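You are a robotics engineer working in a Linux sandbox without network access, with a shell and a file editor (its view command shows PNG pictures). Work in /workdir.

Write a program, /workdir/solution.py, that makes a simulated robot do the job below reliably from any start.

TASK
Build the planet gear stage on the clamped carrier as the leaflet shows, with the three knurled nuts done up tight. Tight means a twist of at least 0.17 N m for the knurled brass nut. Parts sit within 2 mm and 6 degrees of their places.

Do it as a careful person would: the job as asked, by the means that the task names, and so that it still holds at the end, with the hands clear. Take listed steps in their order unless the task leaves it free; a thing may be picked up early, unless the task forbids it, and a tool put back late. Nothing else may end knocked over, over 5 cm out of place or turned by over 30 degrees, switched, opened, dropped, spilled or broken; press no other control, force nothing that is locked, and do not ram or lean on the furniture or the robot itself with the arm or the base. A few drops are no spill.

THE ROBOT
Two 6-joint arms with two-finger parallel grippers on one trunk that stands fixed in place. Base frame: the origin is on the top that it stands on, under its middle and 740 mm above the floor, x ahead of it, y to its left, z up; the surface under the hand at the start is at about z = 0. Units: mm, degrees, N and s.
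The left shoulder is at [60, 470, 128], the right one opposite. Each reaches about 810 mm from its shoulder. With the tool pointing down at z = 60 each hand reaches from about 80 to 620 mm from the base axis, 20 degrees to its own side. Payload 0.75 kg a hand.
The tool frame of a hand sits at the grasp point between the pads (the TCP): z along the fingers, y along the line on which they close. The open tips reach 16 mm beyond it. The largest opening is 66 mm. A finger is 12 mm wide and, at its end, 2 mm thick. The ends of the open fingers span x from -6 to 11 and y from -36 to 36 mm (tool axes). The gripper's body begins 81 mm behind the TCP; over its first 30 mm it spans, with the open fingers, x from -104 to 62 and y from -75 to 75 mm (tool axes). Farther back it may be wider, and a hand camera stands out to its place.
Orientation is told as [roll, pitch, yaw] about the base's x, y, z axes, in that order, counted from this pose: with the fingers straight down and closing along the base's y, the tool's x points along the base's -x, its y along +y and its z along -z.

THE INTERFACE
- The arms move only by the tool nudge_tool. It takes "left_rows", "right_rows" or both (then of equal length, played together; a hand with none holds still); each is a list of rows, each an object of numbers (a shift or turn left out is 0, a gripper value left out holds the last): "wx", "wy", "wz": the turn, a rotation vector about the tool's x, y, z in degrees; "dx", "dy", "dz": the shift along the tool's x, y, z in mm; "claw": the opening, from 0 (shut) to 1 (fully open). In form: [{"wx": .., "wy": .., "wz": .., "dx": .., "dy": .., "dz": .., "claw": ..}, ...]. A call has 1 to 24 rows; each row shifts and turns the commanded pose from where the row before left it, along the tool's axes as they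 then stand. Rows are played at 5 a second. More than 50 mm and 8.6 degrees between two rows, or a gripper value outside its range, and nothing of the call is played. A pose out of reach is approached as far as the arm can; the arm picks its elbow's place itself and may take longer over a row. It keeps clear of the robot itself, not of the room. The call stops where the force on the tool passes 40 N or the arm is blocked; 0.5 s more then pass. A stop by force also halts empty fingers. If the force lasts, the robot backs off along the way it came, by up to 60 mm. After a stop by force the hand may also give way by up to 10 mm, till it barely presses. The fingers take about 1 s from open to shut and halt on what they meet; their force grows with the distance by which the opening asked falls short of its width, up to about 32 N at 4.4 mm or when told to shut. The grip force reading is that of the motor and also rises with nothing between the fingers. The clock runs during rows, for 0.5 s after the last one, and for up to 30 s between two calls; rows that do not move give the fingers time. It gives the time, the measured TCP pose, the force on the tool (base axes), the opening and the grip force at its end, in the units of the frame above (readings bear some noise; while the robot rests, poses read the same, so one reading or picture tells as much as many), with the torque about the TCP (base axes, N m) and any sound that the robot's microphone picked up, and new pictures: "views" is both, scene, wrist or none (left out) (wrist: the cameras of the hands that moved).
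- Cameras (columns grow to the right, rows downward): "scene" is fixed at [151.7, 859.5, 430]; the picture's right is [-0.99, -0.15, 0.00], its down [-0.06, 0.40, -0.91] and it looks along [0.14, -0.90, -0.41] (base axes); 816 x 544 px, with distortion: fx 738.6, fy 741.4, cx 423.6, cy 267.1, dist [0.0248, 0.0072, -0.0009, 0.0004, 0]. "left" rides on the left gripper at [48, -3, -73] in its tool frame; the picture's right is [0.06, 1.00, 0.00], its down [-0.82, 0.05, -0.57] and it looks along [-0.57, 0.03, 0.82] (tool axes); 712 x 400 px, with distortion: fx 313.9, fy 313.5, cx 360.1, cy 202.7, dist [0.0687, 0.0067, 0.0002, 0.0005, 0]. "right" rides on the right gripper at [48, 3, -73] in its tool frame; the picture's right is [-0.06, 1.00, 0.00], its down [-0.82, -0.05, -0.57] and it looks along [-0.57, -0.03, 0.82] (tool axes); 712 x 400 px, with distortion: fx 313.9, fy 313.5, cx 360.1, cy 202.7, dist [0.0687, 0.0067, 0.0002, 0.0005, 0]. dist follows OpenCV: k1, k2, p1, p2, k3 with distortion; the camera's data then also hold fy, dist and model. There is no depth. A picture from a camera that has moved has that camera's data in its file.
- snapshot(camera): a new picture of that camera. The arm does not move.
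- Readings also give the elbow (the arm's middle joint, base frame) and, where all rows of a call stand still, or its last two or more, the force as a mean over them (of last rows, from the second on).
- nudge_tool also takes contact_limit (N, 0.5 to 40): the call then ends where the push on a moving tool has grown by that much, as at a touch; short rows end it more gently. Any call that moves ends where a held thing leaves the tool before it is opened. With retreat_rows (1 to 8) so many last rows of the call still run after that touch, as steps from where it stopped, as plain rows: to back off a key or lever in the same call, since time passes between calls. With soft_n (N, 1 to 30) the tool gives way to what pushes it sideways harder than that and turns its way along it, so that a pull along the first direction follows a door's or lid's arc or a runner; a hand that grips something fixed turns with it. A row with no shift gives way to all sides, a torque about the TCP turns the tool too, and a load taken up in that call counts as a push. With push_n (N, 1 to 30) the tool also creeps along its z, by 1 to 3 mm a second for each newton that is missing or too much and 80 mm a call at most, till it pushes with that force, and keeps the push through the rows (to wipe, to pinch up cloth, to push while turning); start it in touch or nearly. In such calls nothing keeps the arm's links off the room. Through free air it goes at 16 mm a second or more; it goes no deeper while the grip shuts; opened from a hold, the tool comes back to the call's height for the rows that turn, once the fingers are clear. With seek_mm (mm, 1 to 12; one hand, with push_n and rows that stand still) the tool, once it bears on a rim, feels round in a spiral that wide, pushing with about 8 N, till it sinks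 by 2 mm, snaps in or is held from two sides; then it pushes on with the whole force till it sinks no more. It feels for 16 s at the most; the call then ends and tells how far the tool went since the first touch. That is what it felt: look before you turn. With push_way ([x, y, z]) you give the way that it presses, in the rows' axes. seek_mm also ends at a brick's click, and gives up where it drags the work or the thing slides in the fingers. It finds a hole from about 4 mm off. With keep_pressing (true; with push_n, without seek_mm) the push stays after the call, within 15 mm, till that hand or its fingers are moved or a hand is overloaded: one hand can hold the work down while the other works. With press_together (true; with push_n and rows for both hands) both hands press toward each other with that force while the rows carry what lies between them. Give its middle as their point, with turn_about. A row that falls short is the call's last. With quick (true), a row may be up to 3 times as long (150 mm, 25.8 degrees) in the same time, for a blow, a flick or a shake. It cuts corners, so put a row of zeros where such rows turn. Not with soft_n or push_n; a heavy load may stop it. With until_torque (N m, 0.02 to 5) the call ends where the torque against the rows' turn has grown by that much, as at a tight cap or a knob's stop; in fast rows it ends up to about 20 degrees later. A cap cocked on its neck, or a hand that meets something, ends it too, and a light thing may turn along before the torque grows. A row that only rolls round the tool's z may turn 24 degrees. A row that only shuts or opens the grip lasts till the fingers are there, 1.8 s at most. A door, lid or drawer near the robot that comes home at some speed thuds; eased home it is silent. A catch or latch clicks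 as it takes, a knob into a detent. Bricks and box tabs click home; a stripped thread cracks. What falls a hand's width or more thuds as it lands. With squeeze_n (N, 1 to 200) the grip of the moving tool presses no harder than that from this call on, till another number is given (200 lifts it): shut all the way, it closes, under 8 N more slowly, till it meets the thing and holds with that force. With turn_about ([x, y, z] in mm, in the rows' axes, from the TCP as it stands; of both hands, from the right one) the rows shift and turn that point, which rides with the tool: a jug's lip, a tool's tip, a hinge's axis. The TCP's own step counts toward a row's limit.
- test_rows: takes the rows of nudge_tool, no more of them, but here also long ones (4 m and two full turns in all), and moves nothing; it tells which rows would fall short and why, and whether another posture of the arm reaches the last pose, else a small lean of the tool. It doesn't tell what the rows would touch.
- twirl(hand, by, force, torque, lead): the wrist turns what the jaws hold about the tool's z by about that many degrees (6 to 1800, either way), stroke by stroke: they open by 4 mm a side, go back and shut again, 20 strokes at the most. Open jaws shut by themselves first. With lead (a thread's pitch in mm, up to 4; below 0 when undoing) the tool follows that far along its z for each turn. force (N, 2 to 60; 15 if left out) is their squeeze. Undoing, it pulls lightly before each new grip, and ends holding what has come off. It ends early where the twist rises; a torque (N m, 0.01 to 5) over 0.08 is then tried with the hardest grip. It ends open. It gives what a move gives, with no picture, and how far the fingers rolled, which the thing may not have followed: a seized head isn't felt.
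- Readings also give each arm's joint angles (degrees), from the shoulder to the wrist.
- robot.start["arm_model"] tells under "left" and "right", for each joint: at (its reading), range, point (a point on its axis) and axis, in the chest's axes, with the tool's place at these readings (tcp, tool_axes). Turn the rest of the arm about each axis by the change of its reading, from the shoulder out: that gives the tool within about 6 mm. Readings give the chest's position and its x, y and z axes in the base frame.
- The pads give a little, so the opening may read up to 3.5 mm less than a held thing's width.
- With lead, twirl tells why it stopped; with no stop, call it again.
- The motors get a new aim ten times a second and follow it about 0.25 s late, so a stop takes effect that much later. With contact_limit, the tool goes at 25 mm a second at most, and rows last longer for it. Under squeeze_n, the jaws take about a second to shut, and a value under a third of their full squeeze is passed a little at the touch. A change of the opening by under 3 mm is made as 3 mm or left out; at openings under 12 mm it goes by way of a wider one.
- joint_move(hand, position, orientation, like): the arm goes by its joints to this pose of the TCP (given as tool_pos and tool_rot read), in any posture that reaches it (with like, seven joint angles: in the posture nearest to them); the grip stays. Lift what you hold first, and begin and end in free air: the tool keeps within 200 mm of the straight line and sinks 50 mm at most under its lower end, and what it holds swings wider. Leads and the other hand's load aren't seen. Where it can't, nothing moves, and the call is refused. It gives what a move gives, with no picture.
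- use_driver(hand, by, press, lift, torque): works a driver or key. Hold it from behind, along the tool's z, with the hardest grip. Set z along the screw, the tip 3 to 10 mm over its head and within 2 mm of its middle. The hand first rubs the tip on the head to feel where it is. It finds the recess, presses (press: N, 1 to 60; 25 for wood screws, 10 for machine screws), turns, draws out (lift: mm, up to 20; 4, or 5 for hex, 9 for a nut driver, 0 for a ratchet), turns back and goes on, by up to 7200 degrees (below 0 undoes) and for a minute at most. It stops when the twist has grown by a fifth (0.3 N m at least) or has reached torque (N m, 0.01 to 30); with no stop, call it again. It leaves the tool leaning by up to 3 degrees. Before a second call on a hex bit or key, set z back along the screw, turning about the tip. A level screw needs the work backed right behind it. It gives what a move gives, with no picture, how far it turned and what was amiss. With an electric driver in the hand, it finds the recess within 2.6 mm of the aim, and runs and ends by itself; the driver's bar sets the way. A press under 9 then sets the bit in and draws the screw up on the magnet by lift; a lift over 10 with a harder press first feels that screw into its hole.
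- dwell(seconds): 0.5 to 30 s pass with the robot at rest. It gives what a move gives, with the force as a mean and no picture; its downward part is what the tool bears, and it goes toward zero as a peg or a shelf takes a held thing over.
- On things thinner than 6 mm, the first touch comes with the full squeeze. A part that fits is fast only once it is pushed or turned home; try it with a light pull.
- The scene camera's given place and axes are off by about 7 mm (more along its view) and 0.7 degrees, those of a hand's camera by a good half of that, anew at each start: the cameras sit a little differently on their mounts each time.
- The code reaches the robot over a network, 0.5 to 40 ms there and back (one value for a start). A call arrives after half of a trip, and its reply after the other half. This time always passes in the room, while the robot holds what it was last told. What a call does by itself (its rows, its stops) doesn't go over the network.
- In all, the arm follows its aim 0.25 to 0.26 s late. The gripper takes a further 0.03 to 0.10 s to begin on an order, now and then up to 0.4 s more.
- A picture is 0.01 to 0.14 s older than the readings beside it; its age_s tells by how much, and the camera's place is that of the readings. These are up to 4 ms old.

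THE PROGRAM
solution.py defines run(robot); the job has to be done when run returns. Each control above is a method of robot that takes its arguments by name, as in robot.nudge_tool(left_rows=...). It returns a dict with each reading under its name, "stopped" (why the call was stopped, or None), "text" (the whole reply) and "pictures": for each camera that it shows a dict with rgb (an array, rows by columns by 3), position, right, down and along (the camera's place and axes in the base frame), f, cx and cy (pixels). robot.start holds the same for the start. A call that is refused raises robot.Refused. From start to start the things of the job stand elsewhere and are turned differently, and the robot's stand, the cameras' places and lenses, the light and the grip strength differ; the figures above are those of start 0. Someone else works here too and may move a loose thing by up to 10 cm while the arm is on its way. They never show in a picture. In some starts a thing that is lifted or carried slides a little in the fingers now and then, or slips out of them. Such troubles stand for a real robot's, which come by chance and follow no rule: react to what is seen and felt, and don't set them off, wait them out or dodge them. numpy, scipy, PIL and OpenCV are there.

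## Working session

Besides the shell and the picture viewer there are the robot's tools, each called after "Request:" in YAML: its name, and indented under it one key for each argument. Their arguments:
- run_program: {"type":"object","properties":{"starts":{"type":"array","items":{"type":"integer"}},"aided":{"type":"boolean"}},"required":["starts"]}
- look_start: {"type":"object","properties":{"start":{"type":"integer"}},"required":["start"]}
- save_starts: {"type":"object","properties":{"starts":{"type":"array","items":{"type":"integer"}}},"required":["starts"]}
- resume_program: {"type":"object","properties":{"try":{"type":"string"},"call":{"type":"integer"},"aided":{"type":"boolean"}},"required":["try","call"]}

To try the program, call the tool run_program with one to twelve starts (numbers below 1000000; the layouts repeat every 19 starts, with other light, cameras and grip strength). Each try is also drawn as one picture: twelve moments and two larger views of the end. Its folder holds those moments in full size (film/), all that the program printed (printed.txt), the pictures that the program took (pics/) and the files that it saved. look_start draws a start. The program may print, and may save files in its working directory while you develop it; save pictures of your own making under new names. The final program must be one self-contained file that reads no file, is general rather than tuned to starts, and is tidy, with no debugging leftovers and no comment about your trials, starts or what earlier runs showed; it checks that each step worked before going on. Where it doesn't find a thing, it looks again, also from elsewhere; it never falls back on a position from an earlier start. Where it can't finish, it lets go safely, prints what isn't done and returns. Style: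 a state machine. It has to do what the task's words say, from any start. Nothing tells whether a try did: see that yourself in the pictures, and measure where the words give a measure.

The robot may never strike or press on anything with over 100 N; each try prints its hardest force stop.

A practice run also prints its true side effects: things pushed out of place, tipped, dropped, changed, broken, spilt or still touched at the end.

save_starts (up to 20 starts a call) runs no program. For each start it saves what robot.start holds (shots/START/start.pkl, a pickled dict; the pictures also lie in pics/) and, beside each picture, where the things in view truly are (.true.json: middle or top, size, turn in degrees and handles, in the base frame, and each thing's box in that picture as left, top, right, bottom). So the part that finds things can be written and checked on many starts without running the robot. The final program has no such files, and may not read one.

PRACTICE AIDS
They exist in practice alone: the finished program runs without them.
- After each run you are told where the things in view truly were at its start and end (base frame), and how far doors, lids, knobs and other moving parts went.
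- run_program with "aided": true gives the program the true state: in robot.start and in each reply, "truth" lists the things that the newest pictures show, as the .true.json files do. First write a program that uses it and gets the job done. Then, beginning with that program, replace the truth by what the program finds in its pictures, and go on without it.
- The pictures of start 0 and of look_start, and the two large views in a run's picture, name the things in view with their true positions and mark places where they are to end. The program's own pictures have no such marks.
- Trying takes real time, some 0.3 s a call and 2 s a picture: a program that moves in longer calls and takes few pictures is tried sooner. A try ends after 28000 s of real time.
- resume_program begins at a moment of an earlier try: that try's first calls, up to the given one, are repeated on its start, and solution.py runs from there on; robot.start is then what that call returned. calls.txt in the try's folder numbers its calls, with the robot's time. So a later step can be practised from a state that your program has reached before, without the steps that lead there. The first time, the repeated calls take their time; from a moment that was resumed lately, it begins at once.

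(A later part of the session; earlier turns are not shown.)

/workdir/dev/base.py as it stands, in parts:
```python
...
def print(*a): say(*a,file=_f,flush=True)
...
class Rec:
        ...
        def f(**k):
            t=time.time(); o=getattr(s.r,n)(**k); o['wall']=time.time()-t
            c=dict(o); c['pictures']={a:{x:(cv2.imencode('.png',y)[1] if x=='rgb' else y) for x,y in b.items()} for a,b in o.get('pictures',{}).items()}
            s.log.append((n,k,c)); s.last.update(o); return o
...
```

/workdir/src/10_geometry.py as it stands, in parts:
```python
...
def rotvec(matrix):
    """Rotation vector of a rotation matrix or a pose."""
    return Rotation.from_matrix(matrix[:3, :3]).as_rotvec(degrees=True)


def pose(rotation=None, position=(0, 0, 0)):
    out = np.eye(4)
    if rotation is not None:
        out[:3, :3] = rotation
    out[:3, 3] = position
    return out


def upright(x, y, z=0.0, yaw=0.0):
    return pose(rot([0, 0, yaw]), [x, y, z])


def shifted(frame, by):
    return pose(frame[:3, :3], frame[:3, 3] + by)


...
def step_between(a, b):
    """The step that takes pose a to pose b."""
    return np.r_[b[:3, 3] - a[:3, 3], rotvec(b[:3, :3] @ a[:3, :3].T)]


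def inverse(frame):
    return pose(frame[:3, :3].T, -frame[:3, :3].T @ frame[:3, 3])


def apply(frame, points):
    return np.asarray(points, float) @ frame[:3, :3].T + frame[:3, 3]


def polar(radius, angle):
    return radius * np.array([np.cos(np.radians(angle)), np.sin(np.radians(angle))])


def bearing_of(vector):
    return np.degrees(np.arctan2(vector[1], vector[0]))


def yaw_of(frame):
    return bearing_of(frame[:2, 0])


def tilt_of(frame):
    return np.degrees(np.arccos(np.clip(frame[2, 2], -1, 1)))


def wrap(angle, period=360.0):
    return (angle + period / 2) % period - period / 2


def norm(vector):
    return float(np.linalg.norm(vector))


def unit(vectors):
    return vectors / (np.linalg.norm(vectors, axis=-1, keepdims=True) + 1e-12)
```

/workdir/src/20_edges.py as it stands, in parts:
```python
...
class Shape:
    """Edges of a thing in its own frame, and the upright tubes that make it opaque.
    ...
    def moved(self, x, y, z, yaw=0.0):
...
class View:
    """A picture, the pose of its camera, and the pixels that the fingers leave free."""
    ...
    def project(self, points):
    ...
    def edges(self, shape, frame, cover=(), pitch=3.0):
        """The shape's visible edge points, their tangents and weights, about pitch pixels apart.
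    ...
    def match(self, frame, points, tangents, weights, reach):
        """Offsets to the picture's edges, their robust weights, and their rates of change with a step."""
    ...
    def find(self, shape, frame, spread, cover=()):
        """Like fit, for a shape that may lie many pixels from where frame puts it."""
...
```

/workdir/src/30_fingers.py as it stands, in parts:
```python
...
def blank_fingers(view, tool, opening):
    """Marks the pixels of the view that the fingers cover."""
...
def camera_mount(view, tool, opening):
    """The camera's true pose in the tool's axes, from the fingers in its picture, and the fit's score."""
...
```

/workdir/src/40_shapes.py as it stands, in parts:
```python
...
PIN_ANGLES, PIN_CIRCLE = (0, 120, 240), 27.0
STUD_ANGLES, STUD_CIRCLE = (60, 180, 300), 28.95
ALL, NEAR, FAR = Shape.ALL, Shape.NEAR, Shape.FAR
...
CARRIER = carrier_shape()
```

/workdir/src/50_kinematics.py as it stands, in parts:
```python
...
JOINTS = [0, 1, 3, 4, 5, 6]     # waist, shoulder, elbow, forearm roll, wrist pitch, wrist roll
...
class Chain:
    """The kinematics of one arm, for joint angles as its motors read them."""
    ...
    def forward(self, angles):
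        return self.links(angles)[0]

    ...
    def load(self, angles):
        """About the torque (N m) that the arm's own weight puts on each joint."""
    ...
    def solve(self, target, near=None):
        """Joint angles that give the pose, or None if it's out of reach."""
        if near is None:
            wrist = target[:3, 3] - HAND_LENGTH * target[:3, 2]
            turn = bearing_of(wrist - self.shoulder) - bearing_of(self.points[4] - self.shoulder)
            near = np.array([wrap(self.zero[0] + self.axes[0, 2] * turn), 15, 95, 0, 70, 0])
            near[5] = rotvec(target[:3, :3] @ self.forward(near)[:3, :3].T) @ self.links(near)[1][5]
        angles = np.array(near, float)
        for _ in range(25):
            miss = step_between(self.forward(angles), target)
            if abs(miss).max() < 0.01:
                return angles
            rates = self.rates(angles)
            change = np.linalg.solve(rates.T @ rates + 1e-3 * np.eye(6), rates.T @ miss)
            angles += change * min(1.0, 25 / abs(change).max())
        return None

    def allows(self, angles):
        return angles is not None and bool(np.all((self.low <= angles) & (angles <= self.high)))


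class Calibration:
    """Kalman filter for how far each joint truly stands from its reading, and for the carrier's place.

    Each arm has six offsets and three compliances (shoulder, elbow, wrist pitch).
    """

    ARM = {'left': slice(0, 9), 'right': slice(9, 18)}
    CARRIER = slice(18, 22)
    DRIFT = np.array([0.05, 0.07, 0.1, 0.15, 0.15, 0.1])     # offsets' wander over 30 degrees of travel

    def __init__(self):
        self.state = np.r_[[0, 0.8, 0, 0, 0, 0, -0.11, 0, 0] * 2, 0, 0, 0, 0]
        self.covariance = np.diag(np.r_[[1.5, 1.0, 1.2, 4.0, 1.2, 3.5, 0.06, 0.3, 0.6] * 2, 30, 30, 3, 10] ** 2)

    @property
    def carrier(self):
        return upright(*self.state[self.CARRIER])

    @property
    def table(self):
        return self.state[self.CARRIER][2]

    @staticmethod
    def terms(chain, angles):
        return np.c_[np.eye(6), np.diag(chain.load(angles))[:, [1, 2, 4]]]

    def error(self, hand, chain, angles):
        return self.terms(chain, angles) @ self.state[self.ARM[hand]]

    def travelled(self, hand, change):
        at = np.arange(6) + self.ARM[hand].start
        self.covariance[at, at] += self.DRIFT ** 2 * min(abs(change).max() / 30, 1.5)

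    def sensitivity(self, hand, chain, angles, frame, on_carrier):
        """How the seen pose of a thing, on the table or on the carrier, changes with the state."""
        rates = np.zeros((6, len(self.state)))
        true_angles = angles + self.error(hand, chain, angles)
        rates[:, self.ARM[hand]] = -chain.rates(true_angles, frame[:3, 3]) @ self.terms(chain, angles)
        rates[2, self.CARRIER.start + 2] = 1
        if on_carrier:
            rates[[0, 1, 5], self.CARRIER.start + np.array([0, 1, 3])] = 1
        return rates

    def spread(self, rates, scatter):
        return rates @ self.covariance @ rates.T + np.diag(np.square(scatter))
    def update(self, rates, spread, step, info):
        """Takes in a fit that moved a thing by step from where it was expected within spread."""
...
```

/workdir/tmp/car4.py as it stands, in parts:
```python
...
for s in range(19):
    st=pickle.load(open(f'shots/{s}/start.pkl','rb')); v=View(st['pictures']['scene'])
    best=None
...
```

```bash
cd /workdir
cat >> src/40_shapes.py <<'E'
def turned(rims, sides, tubes):
    """A shape made of circles, cylinders and tubes about one axis."""
    return Shape([(0, 0, *rim) for rim in rims], [(0, 0, *side) for side in sides], (),
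                 [(0, 0, *tube) for tube in tubes])


@dataclass(frozen=True, eq=False)
class Kind:
    name: str
    shape: Shape
    height: float
    radius: float
    width: float        # between the fingers that hold it
    hold: float         # how far below its top the fingertips go
    period: float = 0   # the turn after which it looks the same; 0 if it is round


PIN = Kind('pin', turned([(3.8, 39, ALL, 1), (4.96, 37.7, NEAR, 1), (4.92, 0.5, NEAR, 0.7)], [(4.92, 2, 37, 0.7)],
                         [(0, 3.5, 0, 38.5), (0, 4.7, 2, 37)]), 39, 5, 10, 14)
BUSH = Kind('bush', turned([(10.8, 1.6, ALL, 1), (7.42, 1.8, NEAR, 0.5), (6.85, 19, ALL, 0.7), (5.17, 18.9, ALL, 1)],
                           [(7.42, 3, 18, 1)], [(5.5, 7.1, 1, 18.3), (5.5, 10.3, 0, 1.2)]), 19, 11, 15, 10)
PLANET = Kind('planet', turned([(12.58, 16, ALL, 1), (8.37, 16, NEAR, 1), (7.6, 15, FAR, 1), (7.85, 0, FAR, 0.4)], [],
                               [(8.6, 12, 0, 15.7), (8.6, 15, 1, 13)]), 16, 16.7, 33, 10, 24)
RING = Kind('ring', turned([(53, 18, ALL, 1), (52.9, 0, NEAR, 1), (44.8, 18, FAR, 0.3)], [(53, 1, 17, 1)],
                           [(45.5, 52.5, 0, 17.5), (41, 46, 1, 15)]), 18, 53, 12.5, 9, 360 / 42)
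SUN = Kind('sun', turned([(3.75, 54, ALL, 1), (4.96, 52.5, NEAR, 1), (7.0, 38.6, ALL, 1), (9.47, 26.8, ALL, 1),
                          (6.92, 26.8, NEAR, 1)], [(4.96, 40, 52, 0.7), (6.92, 28, 37, 0.7)],
                         [(0, 3.5, 0, 53.5), (0, 4.7, 0, 52), (0, 6.7, 10, 38), (0, 9.2, 10, 26.3), (0, 12, 11, 24)]),
           54, 13.7, 10, 12, 30)
PLATE = Kind('plate', turned([(37.65, 8, ALL, 1), (37.8, 0, NEAR, 0.4), (16.4, 17, ALL, 0.7), (13.4, 16, ALL, 0.7),
                              (16.15, 8, NEAR, 0.7), (7.13, 9, ALL, 1)], [(16.15, 9, 16, 0.7)],
                             [(14, 15.7, 7, 16.5), (7.6, 37.2, 0, 7.6)])
             + Shape([(*polar(PIN_CIRCLE, angle), 5.4, 8, ALL, 1.5) for angle in PIN_ANGLES]
                     + [(*polar(STUD_CIRCLE, angle), 3.6, 8, ALL, 1.5) for angle in STUD_ANGLES]), 17, 38, 32.5, 7, 120)
BEARING = Kind('bearing', turned([(12.93, 8, ALL, 1), (10.63, 8, ALL, 1), (7.58, 8, ALL, 1), (5.22, 8, ALL, 1)],
                                 [(12.95, 0.5, 7, 0.4)], [(5.5, 12.6, 0, 7.7)]), 8, 13, 26, 5)
NUT = Kind('nut', turned([(11.65, 22, ALL, 1), (3.39, 22, ALL, 1.5), (12.0, 10.8, NEAR, 0.7), (6.9, 0, NEAR, 0.7)],
                         [(12.0, 11.5, 21, 0.7), (6.9, 0.5, 10, 0.7)], [(3.6, 11.4, 11, 21.7), (3.6, 6.6, 0, 11)]),
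           22, 12, 24, 9)
KINDS = (PIN, BUSH, PLANET, RING, SUN, PLATE, BEARING, NUT)


E
python - <<'E'
s=open('/workdir/src/50_kinematics.py').read()
s=s.replace('''    """Kalman filter for how far each joint truly stands from its reading, and for the carrier's place.

    Each arm has six offsets and three compliances (shoulder, elbow, wrist pitch).
    """
''','''    """Kalman filter for how far each joint truly stands from its reading, and for where things are.

    Each arm has six offsets and three compliances (shoulder, elbow, wrist pitch). The carrier has a
    place and a turn, and the loose part that is being watched has a place on the table.
    """
''')
s=s.replace('''    CARRIER = slice(18, 22)
''','''    CARRIER, WATCHED = slice(18, 22), slice(22, 24)
''')
s=s.replace("* 2, 0, 0, 0, 0]","* 2, np.zeros(6)]")
s=s.replace("self.covariance = np.diag(np.r_[[1.5, 1.0, 1.2, 4.0, 1.2, 3.5, 0.06, 0.3, 0.6] * 2, 30, 30, 3, 10] ** 2)",
"self.covariance = np.diag(np.r_[[1.5, 1.0, 1.2, 4.0, 1.2, 3.5, 0.06, 0.3, 0.6] * 2, 20, 20, 2, 3, 1, 1] ** 2)")
s=s.replace('''    @staticmethod
    def terms(''','''    @property
    def watched(self):
        return upright(*self.state[self.WATCHED], self.table)

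    def watch(self, place, spread):
        self.state[self.WATCHED] = place[:2]
        self.covariance[self.WATCHED, :] = self.covariance[:, self.WATCHED] = 0
        self.covariance[self.WATCHED, self.WATCHED] = spread ** 2 * np.eye(2)

    @staticmethod
    def terms(''')
s=s.replace('''            rates[[0, 1, 5], self.CARRIER.start + np.array([0, 1, 3])] = 1
''','''            rates[[0, 1, 5], self.CARRIER.start + np.array([0, 1, 3])] = 1
        else:
            rates[:2, self.WATCHED] = np.eye(2)
''')
s=s.replace("How the seen pose of a thing, on the table or on the carrier, changes with the state.","How the seen pose of the carrier, or else of the watched part, changes with the state.")
open('/workdir/src/50_kinematics.py','w').write(s)
E
cat > src/60_arm.py <<'E'
# ---------------------------------------------------------------- one arm

class Blocked(Exception):
    """A move could not be made, or was stopped on its way."""


class Arm:
    """Moves one hand to true poses and looks through its camera."""

    ROW_SHIFT, ROW_TURN = 40.0, 7.8
    FINE = np.array([0.05, 0.1, 0.1, 0.15, 0.15, 0.2])       # joint errors not worth a move

    def __init__(self, robot, hand, calibration):
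        self.robot, self.hand, self.calibration = robot, hand, calibration
        self.chain = Chain(robot.start, hand)
        self.angles = np.array(robot.start[f'{hand}_joint angles'])[JOINTS]
        self.read(robot.start)
        self.resync()
        self.mount, _ = camera_mount(View(robot.start['pictures'][hand]), self.read_tool, self.opening)

    def read(self, reply):
        angles = np.array(reply[f'{self.hand}_joint angles'])[JOINTS]
        self.calibration.travelled(self.hand, angles - self.angles)
        turn = Rotation.from_euler('xyz', reply[f'{self.hand}_tool_rot'], degrees=True).as_matrix()
        self.read_tool = pose(turn @ TOOL_DOWN, reply[f'{self.hand}_tool_pos'])
        self.angles = angles
        self.opening = reply[f'{self.hand}_opening']
        self.force = np.array(reply[f'{self.hand}_wrist_force'])
        self.picture = reply.get('pictures', {}).get(self.hand)

    def resync(self):
        """After a call that chose its own end, the commanded pose is about the measured one."""
        self.command, self.slack = self.angles.copy(), np.zeros(6)

    @property
    def error(self):
        return self.calibration.error(self.hand, self.chain, self.angles)

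    @property
    def tool(self):
        """The tool's true pose."""
        return self.chain.forward(self.angles + self.error) @ inverse(self.chain.forward(self.angles)) @ self.read_tool

    @property
    def friction(self):
        """How far each joint trails its command before it begins to move."""
        return np.array([0.13, 0.1 + 0.11 * abs(self.chain.load(self.angles)[1]), 0.25, 0.2, 0.25, 0.2])

    def joints_for(self, target, near=None):
        """The readings at which the tool truly has this pose, or None."""
        angles = self.chain.solve(target, near)
        if angles is None:
            return None
        angles = angles - self.calibration.error(self.hand, self.chain, angles - self.error)
        return angles if self.chain.allows(angles) else None

    def nudge(self, rows, **options):
        """Plays rows; gives the reply, and whether the call ran to its end."""
        reply = self.robot.nudge_tool(**{f'{self.hand}_rows': rows}, **options)
        self.read(reply)
        whole = not reply['stopped'] and not any('out of reach' in key for key in reply)
        if not whole or 'push_n' in options:
            self.resync()
        return reply, whole

    def go(self, target, opening=None, look=False, pace=ROW_SHIFT, **options):
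        """Moves the TCP along a line to a true pose; pace is the longest step of a row."""
        close = norm(target[:3, 3] - self.tool[:3, 3]) < 5 and norm(step_between(self.tool, target)[3:]) < 5
        goal = self.joints_for(target, self.angles + self.error if close else None)
        if goal is None:
            raise Blocked(f'the {self.hand} hand cannot reach {np.round(target[:3, 3])}')
        change = goal - self.angles
        change[abs(change) < self.FINE] = 0
        friction, before = self.friction, self.angles
        take_up = (np.sign(change) * friction - self.slack) * (change != 0)
        frame = self.chain.forward(self.command)
        legs = self.legs(self.command + take_up, self.command + take_up + change, pace)
        self.command = self.command + take_up + change
        for leg in legs:
            rows = [self.row(a, b) for a, b in zip([frame] + leg, leg)]
            frame = leg[-1]
            if opening is not None and leg is legs[0]:
                rows[0]['claw'] = float(min(opening / FULL_OPENING, 1))
            views = {'views': 'wrist'} if look and leg is legs[-1] else {}
            reply, whole = self.nudge(rows + [{}] * bool(views), **views, **options)
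            if not whole:
                return False
        slack = np.clip(self.slack + take_up + change - (self.angles - before), -friction, friction)
        self.slack = np.where(abs(change) > 2, np.sign(change) * friction, slack)
        return True

    def legs(self, start, end, pace):
        """The poses of the rows between two sets of joint angles: one eased list for each call."""
        first, last = self.chain.forward(start), self.chain.forward(end)
        inner = min(200.0, *(norm((f[:3, 3] - self.chain.shoulder)[:2]) for f in (first, last)))

        def at(share):
            place = first[:3, 3] + share * (last[:3, 3] - first[:3, 3])
            out = (place - self.chain.shoulder)[:2]
            place[:2] += unit(out) * max(inner - norm(out), 0)
            return pose(self.chain.forward(start + share * (end - start))[:3, :3], place)

        samples = [at(share) for share in np.linspace(0, 1, 13)]
        steps = np.array([step_between(a, b) for a, b in zip(samples, samples[1:])])
        length = 12 * max(np.linalg.norm(steps[:, :3], axis=1).max() / pace,
                          np.linalg.norm(steps[:, 3:], axis=1).max() / self.ROW_TURN)
        calls = int(length // 21) + 1
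        for count in range(1, 24):
            speeds = np.minimum(np.minimum(np.arange(1, count + 1), np.arange(count, 0, -1)), 3) / 3
            if speeds.sum() >= length / calls:
                break
        return [[at((call + share) / calls) for share in np.cumsum(speeds) / speeds.sum()] for call in range(calls)]

    @staticmethod
    def row(a, b):
        step = inverse(a) @ b
        return dict(zip(('dx', 'dy', 'dz', 'wx', 'wy', 'wz'), map(float, np.r_[step[:3, 3], rotvec(step)])))

    def grip(self, opening, **options):
        self.nudge([{'claw': float(min(opening / FULL_OPENING, 1))}], **options)

    def view(self):
        """The picture that came with the last move, or a new one."""
        if self.picture is None:
            self.picture = self.robot.snapshot(camera=self.hand)['pictures'][self.hand]
        view = View(self.picture)
        view.camera = self.tool @ self.mount
        blank_fingers(view, self.tool, self.opening)
        return view

    def sight(self, view, shape, frame, on_carrier, scatter, least, cover=()):
        """Finds the carrier or the watched part in the view; a fit that scores least tunes the calibration."""
        rates = self.calibration.sensitivity(self.hand, self.chain, self.angles, frame, on_carrier)
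        spread = self.calibration.spread(rates, scatter)
        fit = view.find(shape, frame, spread, cover)
        if fit.score >= least:
            seen = inverse(view.camera) @ fit.pose
            self.calibration.update(rates, spread, step_between(frame, fit.pose), fit.info)
            view.camera = self.tool @ self.mount
            fit.pose = view.camera @ seen
        return fit


E
python - <<'E'
import pickle
log=pickle.load(open('/workdir/runs/005_start0/log.pkl','rb'))
print([k for k in log[0][2]]); print(log[0][2]['truth'][:2]); n,a,o=log[4]; print(n,[k for k in o]); n,a,o=log[5]; print(n,[k for k in o],o['text'][:600])
E
```

```text
['stopped', 'text', 't', 'left_tool_pos', 'left_tool_rot', 'left_wrist_force', 'left_wrist_torque', 'left_opening', 'left_grasp_force', 'left_joint angles', 'left_elbow', 'right_tool_pos', 'right_tool_rot', 'right_wrist_force', 'right_wrist_torque', 'right_opening', 'right_grasp_force', 'right_joint angles', 'right_elbow', 'chest position', 'chest axes', 'truth', 'pictures', 'arm_model']
[{'name': 'planet pin', 'centre': [326.0, 76.0, 20.0], 'size': [10.0, 10.0, 39.0], 'yaw': 144.0, 'tilt': 0, 'foot_top_z': [0.0, 39.0]}, {'name': 'flanged bronze bush', 'centre': [471.0, -118.0, 10.0], 'size': [22.0, 22.0, 19.0], 'yaw': -74.0, 'tilt': 0, 'foot_top_z': [0.0, 19.0]}]
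joint_move ['stopped', 'text', 't', 'left_tool_pos', 'left_tool_rot', 'left_wrist_force', 'left_wrist_torque', 'left_opening', 'left_grasp_force', 'left_joint angles', 'left_elbow', 'right_tool_pos', 'right_tool_rot', 'right_wrist_force', 'right_wrist_torque', 'right_opening', 'right_grasp_force', 'right_joint angles', 'right_elbow', 'chest position', 'chest axes', 'truth', 'pictures', 'wall']
snapshot ['stopped', 'text', 'taken', 'truth', 'pictures', 'wall'] taken
```

```bash
cd /workdir && df -h . | tail -1; du -sh runs/* | tail -4; ls runs/005_start0 runs/005_start0/film | head -40; ls runs/005_start0/pics | head -12; head -5 runs/005_start0/calls.txt | cut -c1-200; cat runs/005_start0/pics/*004*json | head -c 700
```

```text
/dev/vda        252G  2.1G   80G   3% /
35M	runs/005_start0
114M	runs/005_start10
118M	runs/005_start13
27M	runs/005_start8
runs/005_start0:
calls.txt
film
film.png
log.pkl
out.txt
pics
printed.txt
solution.py

runs/005_start0/film:
00_0s.png
01_6s.png
02_18s.png
03_23s.png
04_34s.png
05_40s.png
06_51s.png
07_58s.png
08_71s.png
09_78s.png
10_92s.png
11_97s.png
000_left.json
000_left.png
000_right.json
000_right.png
000_scene.json
000_scene.png
006_left.json
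006_left.png
008_left.json
008_left.png
010_left.json
010_left.png
1 1.6 s joint_move
2 3.5 s joint_move
3 4.5 s joint_move
4 5.5 s joint_move
5 5.5 s snapshotcat: 'runs/005_start0/pics/*004*json': No such file or directory
```

```bash
cd /workdir && cat > dev/rec.py <<'E'
import pickle, time, os, sys
np.set_printoptions(precision=1,suppress=True,linewidth=200)
_f=open('out.txt','w') if '/runs/' in os.getcwd() else sys.stdout
class Rec:
    now=None
    def __init__(s,robot,n=0):
        s.r=robot; s.n=n; s.Refused=robot.Refused; s.start=robot.start; s.log=[('start',{},s.strip(robot.start))]; s.t=0; s.t0=time.time(); s.last=dict(robot.start); Rec.now=s
    def strip(s,o): return {**o,'pictures':{a:{x:y for x,y in b.items() if x!='rgb'} for a,b in o.get('pictures',{}).items()}}
    def __getattr__(s,n):
        if n.startswith('__'): raise AttributeError(n)
        def f(**k):
            o=getattr(s.r,n)(**k); s.n+=1; s.log.append((n,k,s.strip(o))); s.t=o.get('t',s.t); s.last.update(o); return o
        return f
    def __reduce__(s): return (_rec,())
    def save(s): pickle.dump(s.log,open('log.pkl','wb'))
def _rec(): return Rec.now
def trace(*a):
    r=Rec.now; _f.write('%d %.0fs '%(r.n,r.t)+' '.join('%.2f'%x if isinstance(x,float) else str(x) for x in a)+'\n'); _f.flush()
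def shot(name,view,items):
    im=(255*(np.clip(view.rgb[...,::-1],0,255)/255)**.75).astype(np.uint8); im=cv2.resize(im,None,fx=2,fy=2,interpolation=cv2.INTER_CUBIC)
    for it in items:
        p,t,w=view.edges(*it)
        if len(p)==0: continue
        off,tr,_=view.match(it[1],p,t,w,2)
        for (u,v),t in zip(view.project(apply(it[1],p))*2+.5,tr/w): cv2.circle(im,(int(u*16),int(v*16)),12,(0,255,0) if t>.4 else (0,0,255),-1,cv2.LINE_AA,4)
    os.makedirs('ov',exist_ok=True); cv2.imwrite('ov/%04d_%s.jpg'%(Rec.now.n,name),im)
NAMES={'planet pin':'pin','flanged bronze bush':'bush','planet gear':'planet','toothed ring gear':'ring','sun gear shaft':'sun','carrier top plate':'plate','sun shaft bearing':'bearing','knurled brass nut':'nut'}
def truth(name,near,within=40):
    T=[t for t in Rec.now.last.get('truth',[]) if NAMES.get(t['name'])==name and norm(np.subtract(t['centre'][:2],near[:2]))<within]
    if not T: return None
    t=min(T,key=lambda t:norm(np.subtract(t['centre'][:2],near[:2]))); return (t['centre'],t['foot_top_z'],t['tilt'],t['yaw'])
E
cat > dev/e4.py <<'E'
import json,glob
SCATTER=[.25,.25,.25,.12,.12,.08]
def grasp(kind,spin,lean,side=1):
    turn=rot([0,0,spin])@TOOL_DOWN@rot([0,lean,0])
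    point=rot([0,0,spin])@[0,side*46.6*(kind is RING),kind.height-kind.hold/2]
    return pose(turn,point-turn@[0 if kind is NUT else 3,0,TIP-kind.hold/2])
def reachable(arm,target):
    out=(target[:3,3]-arm.chain.shoulder)*(1,1,0); axis=unit(np.cross(out,UP))
    for a in range(0,40,2):
        t=pose(rot(axis*a)@target[:3,:3],target[:3,3]); q=arm.joints_for(t)
        if q is not None and q[2]>30: return t
    return target
class X:
    def __init__(s,r):
        s.r=r; s.cal=Calibration(); s.arms={h:Arm(r,h,s.cal) for h in HANDS}; s.built=[]; s.held=None
    def park(s,a):
        a.go(pose(TOOL_DOWN,[a.tool[0,3],a.tool[1,3],max(a.tool[2,3],150)])) if a.tool[2,3]<100 else None
        sg=1 if a.hand=='left' else -1
        a.go(pose(rot([0,0,-sg*20])@TOOL_DOWN,a.chain.shoulder*(1,1,0)+[250,-sg*60,200]),opening=66)
    def shape(s):
        sh=CARRIER
        for k,p in s.built: sh=sh+k.shape.moved(*p)
        return sh
    def see_carrier(s,a,v):
        cover=[(s.kind.shape,a.tool@s.held)] if s.held is not None else []
        e=inverse(v.camera)@s.cal.carrier; f=a.sight(v,s.shape(),s.cal.carrier,True,SCATTER,.3,cover)
        trace('carrier %.2f n%d'%(f.score,f.count),step_between(v.camera@e,f.pose)); return f
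    def see_part(s,a,v,k):
        fr=s.cal.watched@upright(0,0,0,s.yaw); f=a.sight(v,k.shape,fr,False,[.3,.3,.8,1,1,3 if k is PLATE else .1],.35)
        s.yaw=yaw_of(f.pose) if k is PLATE else s.yaw; fr=s.cal.watched@upright(0,0,0,s.yaw)
        trace('part %.2f'%f.score,f.pose[:3,3],'tilt %.1f'%tilt_of(f.pose),'est',fr[:3,3]); shot('part',v,[(k.shape,f.pose)]); return fr
    def see_held(s,a,v,sp):
        T=a.tool; R=np.kron(np.eye(2),T[:3,:3]); k=s.kind
        off=np.array([0,0,k.height-k.hold/2]); fr=T@s.held@pose(None,off)
        f=v.find(k.shape.moved(*-off),fr,R@np.diag(np.square(sp))@R.T); new=inverse(T)@f.pose@pose(None,-off)
        trace('held %.2f n%d'%(f.score,f.count),step_between(s.held,new),'at',new[:3,3],'axis',np.degrees(new[:2,2]),'open',a.opening)
        if f.score>.3: s.held=new
    def plan(s,k,at,seat):
        best=None
        for h,a in s.arms.items():
            def cost(T):
                q=a.joints_for(T); return 1e3 if q is None else abs(q[5])/120+max(0,45-q[2])/12+max(0,q[0]-72)/4
            for lean in (0,) if k is NUT else (0,8,16,24,32,-8,-16,-24,-32):
                if best and best[0]<abs(lean)/8: continue
                for spin in range(0,360,15):
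                    g=grasp(k,spin,lean); c=cost(at@g)+abs(lean)/8
                    if c>100 or (best and c>best[0]): continue
                    for turn in range(0,360,120 if k is PLATE else 15):
                        S=s.cal.carrier@upright(*seat[:3],turn); T=S@g; d=0
                        rad=abs(wrap(bearing_of(T[:2,1])-bearing_of(seat),180))
                        if k in (BUSH,PLANET): d=max(0,rad-20)/8
                        if k is RING: d=abs(abs(wrap(bearing_of(T[:2,3]-S[:2,3]),120))-33)/3
                        if best and c+d>best[0]: continue
                        d+=cost(T)
                        if best is None or c+d<best[0]: best=(c+d,a,g,turn,spin,lean)
        trace('plan',k.name,best[0],best[1].hand,best[3:]); return best[1:4] if best[0]<100 else None
    def do(s,k,xy,seat,entry,yaw=0):
        s.kind=k; s.yaw=yaw; p=s.plan(k,upright(*xy,s.cal.table,yaw),seat)
        if p is None: return False
        a,g,turn=p
        for b in s.arms.values():
            if b is not a and norm(b.tool[:2,3]-b.chain.shoulder[:2])>300: s.park(b)
        s.cal.watch(xy,4); part=s.cal.watched@upright(0,0,0,yaw); wide=min(k.width+16,66)
        a.go(reachable(a,shifted(part@g,UP*(120-(part@g)[2,3]))),opening=66,look=True); part=s.see_part(a,a.view(),k)
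        a.go(shifted(part@g,UP*(k.hold+10)),opening=wide+10,look=True); part=s.see_part(a,a.view(),k)
        for i in range(3):
            ok=a.go(part@g,pace=12,look=True); part=s.see_part(a,a.view(),k); e=step_between(inverse(a.tool)@part@g,np.eye(4)); trace('grasp err',e,ok)
            if abs(e[0])<1.5 and abs(e[1])<2 and abs(e[2])<1.5: break
        a.grip(0); s.held=inverse(a.tool)@part; trace('closed',a.opening,s.r.last[a.hand+'_grasp_force'],a.force)
        mid=apply(s.held,[0,0,k.height-k.hold/2])
        if k is not RING: s.held=shifted(s.held,[0,-mid[1],0])
        a.go(reachable(a,shifted(a.tool,UP*(125-a.tool[2,3]))),look=True,pace=25); v=a.view(); s.see_held(a,v,[1.5,.7,1.5,1.5,3,2]); shot('held',v,[(k.shape,a.tool@s.held)])
        def goal(z): return s.cal.carrier@upright(seat[0],seat[1],z,turn)
        def aim(z):
            G=goal(z); now=a.tool@s.held
            return G@inverse(s.held)
        def look(z):
            v=a.view(); f=s.see_carrier(a,v); s.see_held(a,v,[.7,.3,.7,.5,1.5,1]); e=step_between(goal(z),a.tool@s.held); trace('err',e,'F',a.force,truth(k.name,goal(z)[:2,3],15))
            shot('place',v,[(s.shape(),s.cal.carrier,[(k.shape,a.tool@s.held)]),(k.shape,a.tool@s.held,[(s.shape(),s.cal.carrier)])]); return e
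        top=max(DISC+52,entry+12)
        a.go(reachable(a,aim(top)),look=True); look(top)
        if top-entry>25: a.go(reachable(a,aim(entry+14)),look=True,pace=15); look(entry+14)
        for i in range(5):
            ok=a.go(aim(entry+4),look=True,pace=10); e=look(entry+4)
            if norm(e[:2])<.8 and norm(e[3:5])<1: break
        way=a.tool[:3,:3].T@-UP
        o,_=a.nudge([{}]*3,push_n=8,seek_mm=4,push_way=[float(x) for x in way],views='wrist'); trace('SEEK',[l for l in o['text'].split('\n') if not l.startswith(('left_','right_','chest','truth','t:'))][:4]); e=look(seat[2])
        rest=a.tool@s.held
        a.grip(k.width+7); a.go(reachable(a,shifted(a.tool,UP*45)),pace=15); s.held=None; a.go(reachable(a,shifted(a.tool,UP*(125-a.tool[2,3]))),opening=66,look=True)
        v=a.view(); s.see_carrier(a,v); f=v.find(k.shape,goal(seat[2]),np.diag(np.square([1,1,4,2,2,2.])),[(s.shape(),s.cal.carrier)]); trace('PLACED',k.name,'%.2f'%f.score,step_between(goal(seat[2]),f.pose),truth(k.name,goal(0)[:2,3],20))
        shot('done',v,[(k.shape,f.pose,[(s.shape(),s.cal.carrier)])]); s.built.append((k,(*seat,turn))); s.r.save(); return True
def run(robot):
    r=Rec(robot)
    try:
        x=X(r); T={}; st=int(os.getcwd().split('start')[-1])%19
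        for t in r.start['truth']: T.setdefault(NAMES.get(t['name']),[]).append((t['centre'][:2],t['yaw']))
        x.cal.state[18:20]={0:(338,-28),10:(338,-28),13:(333,-24),4:(338,-24),6:(338,-26),9:(345,-25)}[st]
        for a in x.arms.values(): x.park(a)
        for h in ('right','left'):
            a=x.arms[h]; c=x.cal.carrier[:3,3]; out=unit((c-a.chain.shoulder)*(1,1,0))
            for back,z in ((130,200),(50,120)):
                a.go(reachable(a,pose(rot([0,0,bearing_of(out)])@TOOL_DOWN,c-back*out+UP*z)),look=True); x.see_carrier(a,a.view())
            if h=='right': x.park(a)
        trace(x.cal.state)
        for k,z,entry in ((PIN,DISC-8,DISC),(BUSH,DISC,DISC+31),(PLANET,DISC+2,DISC+19)):
            for (xy,yaw),ang in zip(sorted(T[k.name],key=lambda t:t[0][1]),(240,0,120)):
                x.do(k,xy,(*polar(27,ang),z),entry)
    finally:
        r.save(); print(time.time()-r.t0)
E
cat > mk.sh <<'E'
#!/bin/sh
# usage: mk.sh devfile...  (dev build) 
cd /workdir && cat src/[0-9]*.py "$@" > solution.py && python -c "import ast;ast.parse(open('solution.py').read())"
E
chmod +x mk.sh; ./mk.sh dev/rec.py dev/e4.py; python - <<'E'
import pickle,collections
for s in (0,10,13,4,6,9):
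    st=pickle.load(open(f'/workdir/shots/{s}/start.pkl','rb')); print(s,'truth' in st)
E
```

```text
0 False
10 False
13 False
4 False
6 False
9 False
```

Request:
run_program:
  starts: [0,10,13,4]
  aided: true

```text
start 0: the program ran to its end; ended at 378 s after 137 calls; force stops 0; side effects: none; picture: runs/006_start0/film.png
truly, at the start (base frame, mm): planet pin middle [326.0, 76.0, 20.0], turned 144.0 degrees; flanged bronze bush middle [471.0, -118.0, 10.0], turned -74.0 degrees; planet gear middle [508.0, 168.0, 8.0], turned -12.0 degrees; planet pin middle [408.0, 383.0, 20.0], turned 68.0 degrees; flanged bronze bush middle [238.0, -109.0, 10.0], turned 102.0 degrees; planet gear middle [187.0, 3.0, 8.0], turned 71.0 degrees; planet pin middle [234.0, 11.0, 20.0], turned 42.0 degrees; flanged bronze bush middle [184.0, 338.0, 10.0], turned -130.0 degrees; planet gear middle [289.0, 178.0, 8.0], turned 31.0 degrees; toothed ring gear middle [138.0, -270.0, 9.0], turned -43.0 degrees; sun gear shaft middle [397.0, -341.0, 27.0], turned -100.0 degrees; carrier top plate middle [494.0, 61.0, 9.0], turned -73.0 degrees; sun shaft bearing middle [284.0, -204.0, 4.0], turned 136.0 degrees; knurled brass nut middle [380.0, -460.0, 11.0], turned 154.0 degrees; knurled brass nut middle [298.0, -384.0, 11.0], turned -7.0 degrees; knurled brass nut middle [462.0, -353.0, 11.0], turned -166.0 degrees
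truly, at the end (base frame, mm): planet pin middle [362.0, -25.0, 32.0], turned 147.0 degrees; flanged bronze bush middle [321.0, -48.0, 34.0], turned 177.0 degrees; planet gear middle [362.0, -25.0, 34.0], turned -56.0 degrees; planet pin middle [322.0, -2.0, 32.0], turned 20.0 degrees; flanged bronze bush middle [362.0, -25.0, 34.0], turned 114.0 degrees; planet gear middle [322.0, -48.0, 34.0], turned -85.0 degrees; planet pin middle [321.0, -48.0, 32.0], turned 56.0 degrees; flanged bronze bush middle [322.0, -2.0, 34.0], turned 145.0 degrees; planet gear middle [322.0, -2.0, 34.0], turned -44.0 degrees; toothed ring gear middle [138.0, -270.0, 9.0], turned -43.0 degrees; sun gear shaft middle [397.0, -341.0, 27.0], turned -100.0 degrees; carrier top plate middle [494.0, 61.0, 9.0], turned -73.0 degrees; sun shaft bearing middle [284.0, -204.0, 4.0], turned 136.0 degrees; knurled brass nut middle [380.0, -460.0, 11.0], turned 154.0 degrees; knurled brass nut middle [298.0, -384.0, 11.0], turned -7.0 degrees; knurled brass nut middle [462.0, -353.0, 11.0], turned -166.0 degrees
511.88208174705505

start 10: the program ran to its end; ended at 371 s after 120 calls; force stops 0; side effects: none; picture: runs/006_start10/film.png
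truly, at the start (base frame, mm): planet pin middle [417.0, 367.0, 20.0], turned 136.0 degrees; flanged bronze bush middle [437.0, 91.0, 10.0], turned -134.0 degrees; planet gear middle [340.0, 140.0, 8.0], turned -32.0 degrees; planet pin middle [355.0, 196.0, 20.0], turned -33.0 degrees; flanged bronze bush middle [448.0, -28.0, 10.0], turned -167.0 degrees; planet gear middle [261.0, 215.0, 8.0], turned -43.0 degrees; planet pin middle [179.0, 131.0, 20.0], turned 108.0 degrees; planet gear middle [491.0, 166.0, 8.0], turned 22.0 degrees; toothed ring gear middle [181.0, -158.0, 9.0], turned 171.0 degrees; sun gear shaft middle [402.0, -197.0, 27.0], turned -44.0 degrees; carrier top plate middle [409.0, -446.0, 9.0], turned 53.0 degrees; sun shaft bearing middle [399.0, -325.0, 4.0], turned 94.0 degrees; knurled brass nut middle [496.0, -137.0, 11.0], turned 176.0 degrees; knurled brass nut middle [446.0, -348.0, 11.0], turned 21.0 degrees; knurled brass nut middle [287.0, -264.0, 11.0], turned 34.0 degrees; leaflet middle [631.0, 16.0, 133.0], turned -91.0 degrees
truly, at the end (base frame, mm): planet pin middle [321.0, -1.0, 32.0], turned 82.0 degrees; flanged bronze bush middle [367.0, -36.0, 33.0], turned 179.0 degrees; planet gear middle [323.0, -50.0, 47.0], turned -36.0 degrees; planet pin middle [345.0, -13.0, 29.0], turned -102.0 degrees; flanged bronze bush middle [321.0, -49.0, 34.0], turned 133.0 degrees; planet gear middle [321.0, -2.0, 38.0], turned 19.0 degrees; planet pin middle [321.0, -49.0, 32.0], turned 124.0 degrees; planet gear middle [384.0, -19.0, 40.0], turned -55.0 degrees; toothed ring gear middle [181.0, -158.0, 9.0], turned 171.0 degrees; sun gear shaft middle [402.0, -197.0, 27.0], turned -44.0 degrees; carrier top plate middle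 [409.0, -446.0, 9.0], turned 53.0 degrees; sun shaft bearing middle [399.0, -325.0, 4.0], turned 94.0 degrees; knurled brass nut middle [496.0, -137.0, 11.0], turned 176.0 degrees; knurled brass nut middle [446.0, -348.0, 11.0], turned 21.0 degrees; knurled brass nut middle [287.0, -264.0, 11.0], turned 34.0 degrees; leaflet middle [631.0, 16.0, 133.0], turned -91.0 degrees
480.2625663280487

start 13: the program ran to its end; ended at 352 s after 133 calls; force stops 0; side effects: none; picture: runs/006_start13/film.png
truly, at the start (base frame, mm): planet pin middle [480.0, 300.0, 20.0], turned 66.0 degrees; flanged bronze bush middle [317.0, -179.0, 10.0], turned -39.0 degrees; planet gear middle [474.0, 39.0, 8.0], turned 153.0 degrees; planet pin middle [469.0, 145.0, 20.0], turned 141.0 degrees; flanged bronze bush middle [308.0, 278.0, 10.0], turned -79.0 degrees; planet gear middle [269.0, 231.0, 8.0], turned 7.0 degrees; planet pin middle [329.0, 428.0, 20.0], turned -32.0 degrees; flanged bronze bush middle [451.0, -29.0, 10.0], turned 37.0 degrees; planet gear middle [232.0, 291.0, 8.0], turned 65.0 degrees; toothed ring gear middle [434.0, -427.0, 9.0], turned 131.0 degrees; sun gear shaft middle [249.0, -273.0, 27.0], turned -144.0 degrees; carrier top plate middle [236.0, -424.0, 9.0], turned 179.0 degrees; sun shaft bearing middle [394.0, -162.0, 4.0], turned 81.0 degrees; knurled brass nut middle [504.0, -192.0, 11.0], turned 74.0 degrees; knurled brass nut middle [240.0, -212.0, 11.0], turned 52.0 degrees; leaflet middle [662.0, -111.0, 133.0], turned -90.0 degrees
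truly, at the end (base frame, mm): planet pin middle [362.0, -25.0, 32.0], turned 12.0 degrees; flanged bronze bush middle [321.0, -48.0, 34.0], turned 54.0 degrees; planet gear middle [321.0, -49.0, 34.0], turned 152.0 degrees; planet pin middle [321.0, -48.0, 32.0], turned 102.0 degrees; flanged bronze bush middle [322.0, -2.0, 34.0], turned -30.0 degrees; planet gear middle [362.0, -25.0, 34.0], turned -25.0 degrees; planet pin middle [322.0, -2.0, 32.0], turned -92.0 degrees; flanged bronze bush middle [362.0, -25.0, 34.0], turned 69.0 degrees; planet gear middle [322.0, -2.0, 34.0], turned 125.0 degrees; toothed ring gear middle [434.0, -427.0, 9.0], turned 131.0 degrees; sun gear shaft middle [249.0, -273.0, 27.0], turned -144.0 degrees; carrier top plate middle [236.0, -424.0, 9.0], turned 179.0 degrees; sun shaft bearing middle [394.0, -162.0, 4.0], turned 81.0 degrees; knurled brass nut middle [504.0, -192.0, 11.0], turned 74.0 degrees; knurled brass nut middle [240.0, -212.0, 11.0], turned 52.0 degrees; leaflet middle [662.0, -111.0, 133.0], turned -90.0 degrees
479.1418650150299

start 4: the program ran to its end; ended at 376 s after 142 calls; force stops 0; side effects: none; picture: runs/006_start4/film.png
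truly, at the start (base frame, mm): planet pin middle [199.0, 372.0, 20.0], turned -86.0 degrees; flanged bronze bush middle [460.0, 276.0, 10.0], turned -70.0 degrees; planet gear middle [316.0, 136.0, 8.0], turned -87.0 degrees; planet pin middle [420.0, 7.0, 20.0], turned 86.0 degrees; flanged bronze bush middle [309.0, 196.0, 10.0], turned -126.0 degrees; planet gear middle [477.0, 60.0, 8.0], turned -76.0 degrees; planet pin middle [525.0, 171.0, 20.0], turned -136.0 degrees; flanged bronze bush middle [339.0, 255.0, 10.0], turned -24.0 degrees; planet gear middle [252.0, 330.0, 8.0], turned 16.0 degrees; toothed ring gear middle [283.0, -202.0, 9.0], turned -91.0 degrees; sun gear shaft middle [421.0, -162.0, 27.0], turned 124.0 degrees; carrier top plate middle [223.0, -434.0, 9.0], turned 96.0 degrees; sun shaft bearing middle [568.0, -325.0, 4.0], turned 23.0 degrees; knurled brass nut middle [233.0, -288.0, 11.0], turned 126.0 degrees; knurled brass nut middle [494.0, -41.0, 11.0], turned -103.0 degrees; knurled brass nut middle [338.0, -308.0, 11.0], turned 20.0 degrees
truly, at the end (base frame, mm): planet pin middle [321.0, -1.0, 32.0], turned -124.0 degrees; flanged bronze bush middle [321.0, 0.0, 43.0], turned -21.0 degrees; planet gear middle [362.0, -21.0, 47.0], turned -124.0 degrees; planet pin middle [317.0, -27.0, 29.0], turned 170.0 degrees; flanged bronze bush middle [335.0, -38.0, 34.0], turned -101.0 degrees; planet gear middle [327.0, -55.0, 41.0], turned -72.0 degrees; planet pin middle [362.0, -24.0, 32.0], turned -168.0 degrees; flanged bronze bush middle [363.0, -39.0, 35.0], turned 2.0 degrees; planet gear middle [334.0, -15.0, 44.0], turned 54.0 degrees; toothed ring gear middle [283.0, -202.0, 9.0], turned -91.0 degrees; sun gear shaft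 middle [421.0, -162.0, 27.0], turned 124.0 degrees; carrier top plate middle [223.0, -434.0, 9.0], turned 96.0 degrees; sun shaft bearing middle [568.0, -325.0, 4.0], turned 23.0 degrees; knurled brass nut middle [233.0, -288.0, 11.0], turned 126.0 degrees; knurled brass nut middle [494.0, -41.0, 11.0], turned -103.0 degrees; knurled brass nut middle [338.0, -308.0, 11.0], turned 20.0 degrees
530.3983106613159
```

```bash
cd /workdir && sed -n 1,32p runs/006_start0/out.txt | cut -c1-330
```

```text
3 8s carrier 0.75 n414 [-17.9   7.1   2.1   0.7   1.7   3.6]
4 11s carrier 0.67 n631 [ 2.7  0.2  1.   0.1 -0.1 -0. ]
6 16s carrier 0.75 n398 [11.5 11.3  0.1  1.8 -2.5  1.9]
7 19s carrier 0.74 n593 [-0.6 -1.7  0.3 -0.1 -0.3  0.1]
7 19s [ -1.3   1.1  -0.1   3.2  -0.3  -3.1  -0.1  -0.    0.    0.1   1.3   0.1  -1.8  -0.6   3.5  -0.1  -0.    0.  338.4 -28.   -0.5   0.4   0.    0. ]
7 19s plan pin 0.11 right (0, 60, 0)
9 30s part 0.63 [236.6   9.3  -0.5] tilt 0.2 est [236.5   9.3  -0.5]
10 32s part 0.46 [236.2   9.3  -0.6] tilt 0.2 est [236.3   9.4  -0.3]
11 34s part 0.40 [236.    9.5  -0.6] tilt 0.3 est [236.1   9.4  -0.3]
11 34s grasp err [ 1.9 -0.5  7.5  0.2  0.8 -0.3] True
12 35s part 0.47 [236.1   9.4  -0.5] tilt 0.2 est [236.1   9.4  -0.3]
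12 35s grasp err [ 2.2 -0.   3.7  0.3  0.9  0.1] True
13 36s part 0.45 [236.2   9.3  -0.4] tilt 0.4 est [236.1   9.4  -0.3]
13 36s grasp err [-0.4  0.5 -1.8  0.1 -0.2  0.1] True
14 38s closed 8.60 31.70 [3.1 6.6 0.5]
15 40s held 0.80 n71 [-0.2  0.1 -0.5 -0.3 -0.4 -0. ] at [ 3.6  0.1 42.7] axis [ 0.1 -0.2] open 8.60
16 42s carrier 0.65 n466 [ 0.6  0.9  1.5  0.1 -0.1  0.1]
16 42s held 0.57 n72 [ 0.2 -0.  -0.   0.1  0.2 -0. ] at [ 3.8  0.  42.7] axis [-0.1 -0.1] open 8.60
16 42s err [ 1.3  0.5  2.   0.1 -0.2 -0.3] F [ 7.8 13.1  0.9] ([323.0, -48.0, 98.0], [78.0, 117.0], 0, 43.0)
17 43s carrier 0.68 n471 [-0.2  0.2  0.  -0.   0.1 -0.1]
17 43s held 0.64 n70 [-0.2 -0.  -0.1  0.1 -0.3  0. ] at [ 3.6 -0.  42.6] axis [ 0.2 -0. ] open 8.60
17 43s err [ 0.1  0.3 -0.1  0.2 -0.   0.3] F [0.  2.3 3.5] ([321.0, -48.0, 58.0], [38.0, 77.0], 0, 43.0)
18 45s carrier 0.55 n452 [-0.5 -0.2  0.   0.1 -0.1 -0. ]
18 45s held 0.58 n70 [-0.1 -0.  -0.1 -0.  -0.3 -0. ] at [ 3.5 -0.  42.5] axis [ 0.5 -0. ] open 8.60
18 45s err [-0.8 -0.6 -1.4  0.2  0.3  0.2] F [-0.7 -0.5  3. ] ([321.0, -50.0, 46.0], [27.0, 66.0], 1, 43.0)
19 46s carrier 0.58 n445 [-0.2 -0.1 -0.1  0.1 -0.1 -0. ]
19 46s held 0.56 n71 [ 0.2  0.1 -0.2 -0.2  0.1 -0. ] at [ 3.7  0.1 42.3] axis [ 0.3 -0.2] open 8.60
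19 46s err [-1.2 -0.9 -2.  -0.   0.6 -0.3] F [-3.3 -6.5 -0.5] ([320.0, -50.0, 45.0], [26.0, 65.0], 1, 43.0)
20 47s carrier 0.57 n454 [ 0.   0.   0.2  0.1 -0.1 -0. ]
20 47s held 0.63 n71 [ 0.1  0.1 -0.2 -0.1 -0.  -0. ] at [ 3.7  0.2 42.1] axis [ 0.4 -0.3] open 8.60
20 47s err [-0.8 -0.7 -0.9 -0.3  0.2  0.1] F [ -6.4 -10.4  -1.3] ([321.0, -49.0, 46.0], [27.0, 66.0], 1, 43.0)
21 48s carrier 0.65 n479 [ 0.3  0.1 -0.  -0.1  0.1 -0. ]
```

```bash
cd /workdir && for s in 0 13 10 4; do echo == $s; grep -A3 -B1 SEEK runs/006_start$s/out.txt | grep -v "carrier\|held\|^--" | sed 's/F \[.*\]//; s/\["//' | cut -c1-200 | head -$([ $s = 0 ] && echo 27 || echo 9); done
```

```text
== 0
22 50s err [-1.3  1.   0.3  0.   0.1  0.1] , 0, 43.0)
23 68s SEEK right joints allow a turn about the tool's z of: [180.0, -170.0]", 'the right tool went since the first touch: [0.5, 1.1, -5.2]']
23 68s err [ 0.8  2.  -8.3 -0.4  0.  -0.1] , 1, 47.0)
35 97s err [ 0.2 -0.4 -1.   0.2 -0.  -0.3] , 1, 144.0)
36 114s err [ 2.8 -6.1 -9.4 -0.6  0.3 -1. ] , 4, 147.0)
47 136s err [-0.4  0.7 -2.2  0.1  0.3 -0.2] , 1, 23.0)
48 154s err [ 3.  -5.8 -9.9 -1.5  0.1 -0.6] , 4, 19.0)
63 184s err [ 0.6  0.4 -1.3 -0.1  0.1  0.3] , 1, -118.0)
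64 202s SEEK right joints allow a turn about the tool's z of: [100.0, -240.0]", 'the right tool went since the first touch: [0.1, -0.1, -1.4]']
64 202s err [ 3.6  4.8 26.   1.3 -0.  -0.6] , 2, -119.0)
76 225s err [ 0.5  0.5  0.3  0.2 -0.1 -0.3] , 1, 117.0)
77 230s err [ 1.1  3.4 18.8  0.7 -1.   0.4] , 12, 117.0)
89 254s err [-0.1 -0.7 -1.2 -0.3 -0.  -0.2] , 1, 143.0)
90 260s err [ 1.  -0.1  1.2 -0.2 -1.4  0.2] , 0, 144.0)
103 290s err [-0.4 -0.2 -1.3  0.1  0.3 -0.4] , 1, -20.0)
104 309s SEEK right joints allow a turn about the tool's z of: [110.0, -240.0]", 'the right tool went since the first touch: [0.8, -0.9, -2.1]']
104 309s err [ 1.2 -0.5 -1.1  1.  -1.3  1.6] , 1, -18.0)
118 338s err [ 0.6 -0.   1.1 -0.2 -0.2 -0.1] , 0, -57.0)
119 343s err [ 1.2 -2.3  0.   0.4 -0.2  0.1] , 3, -56.0)
133 369s err [ 0.7  0.3  0.8 -0.4  0.  -0.1] , 0, -44.0)
134 374s err [ 0.4 -1.5 -0.9 -1.3 -0.5  0. ] , 0, -44.0)
== 13
18 41s err [ 0.1  0.6  0.7 -0.1 -0.2  0.1] , 1, 111.0)
19 50s err [ 2.4 -3.5 -9.4 -0.1 -0.2 -0. ] , 3, 110.0)
32 76s err [ 0.5  0.1 -0.8  0.1  0.   0.3] , 1, 22.0)
33 83s err [ 3.6 -6.3 -6.9 -1.1 -0.6  0.1] , 6, 20.0)
45 107s err [-0.2  0.6 -4.7  0.6  0.1 -0.2] , 1, -92.0)
46 121s err [ 2.7 -4.8 -9.  -0.9 -0.3 -0.6] , 3, -92.0)
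58 148s err [ 0.5 -0.1 -1.7  0.1 -0.1 -0.1] , 1, 51.0)
59 156s err [ 0.7  0.6  0.8  1.  -1.2 -0.2] , 0, 52.0)
75 186s err [ 0.5 -1.4 -1.8 -0.2  0.3  0. ] , 0, 67.0)
== 10
17 42s err [ 0.5  0.4 -0.4 -0.  -0.2 -0.2] , 0, 123.0)
18 60s SEEK left joints allow a turn about the tool's z of: [170.0, -170.0]", 'the left tool went since the first touch: [-0.2, 0.4, -4.5]']
18 60s err [ 0.6 -1.  -8.2 -0.8 -0.4 -0.1] , 1, 128.0)
31 88s err [ 0.5  0.1  0.2  0.2 -0.1 -0.1] , 1, -48.0)
32 106s SEEK left joints allow a turn about the tool's z of: [170.0, -180.0]", 'the left tool went since the first touch: [0.2, 1.3, -6.8]']
32 106s err [ 4.2 -4.1  1.7 -2.5 -2.   0.2] , 9, -49.0)
46 131s err [ 0.3  0.5 -0.7 -0.1  0.4  0.4] , 1, 92.0)
47 151s SEEK left joints allow a turn about the tool's z of: [170.0, -170.0]", 'the left tool went since the first touch: [1.4, -2.7, -9.0]']
47 151s err [  3.   -5.7 -10.1  -1.4   0.1  -0.4] , 4, 86.0)
== 4
21 45s err [ 0.  -0.5 -0.5  0.   0.1  0.5] , 1, 72.0)
22 50s err [ 2.1 -4.8 -0.8 -1.5 -0.6  1. ] , 4, 71.0)
33 75s err [-0.5  0.3 -5.4  0.5  0.2 -0.3] , 2, -165.0)
34 84s err [  2.3  -4.1 -11.4  -1.6  -1.1  -0.1] , 3, -165.0)
45 105s err [-0.1  0.4 -5.   0.4  0.5 -0.2] , 1, -116.0)
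46 112s err [ 0.6 -0.9 -9.9 -0.4  0.   0.1] , 1, -116.0)
60 137s err [ 0.7  0.3 -0.3  0.2 -0.1 -0.1] , 2, -126.0)
61 156s SEEK left joints allow a turn about the tool's z of: [190.0, -150.0]", 'the left tool went since the first touch: [8.1, 4.8, -7.9]']
61 156s err [11.8  1.   1.7 -1.6 -0.5  3.7] , 33, -121.0)
```

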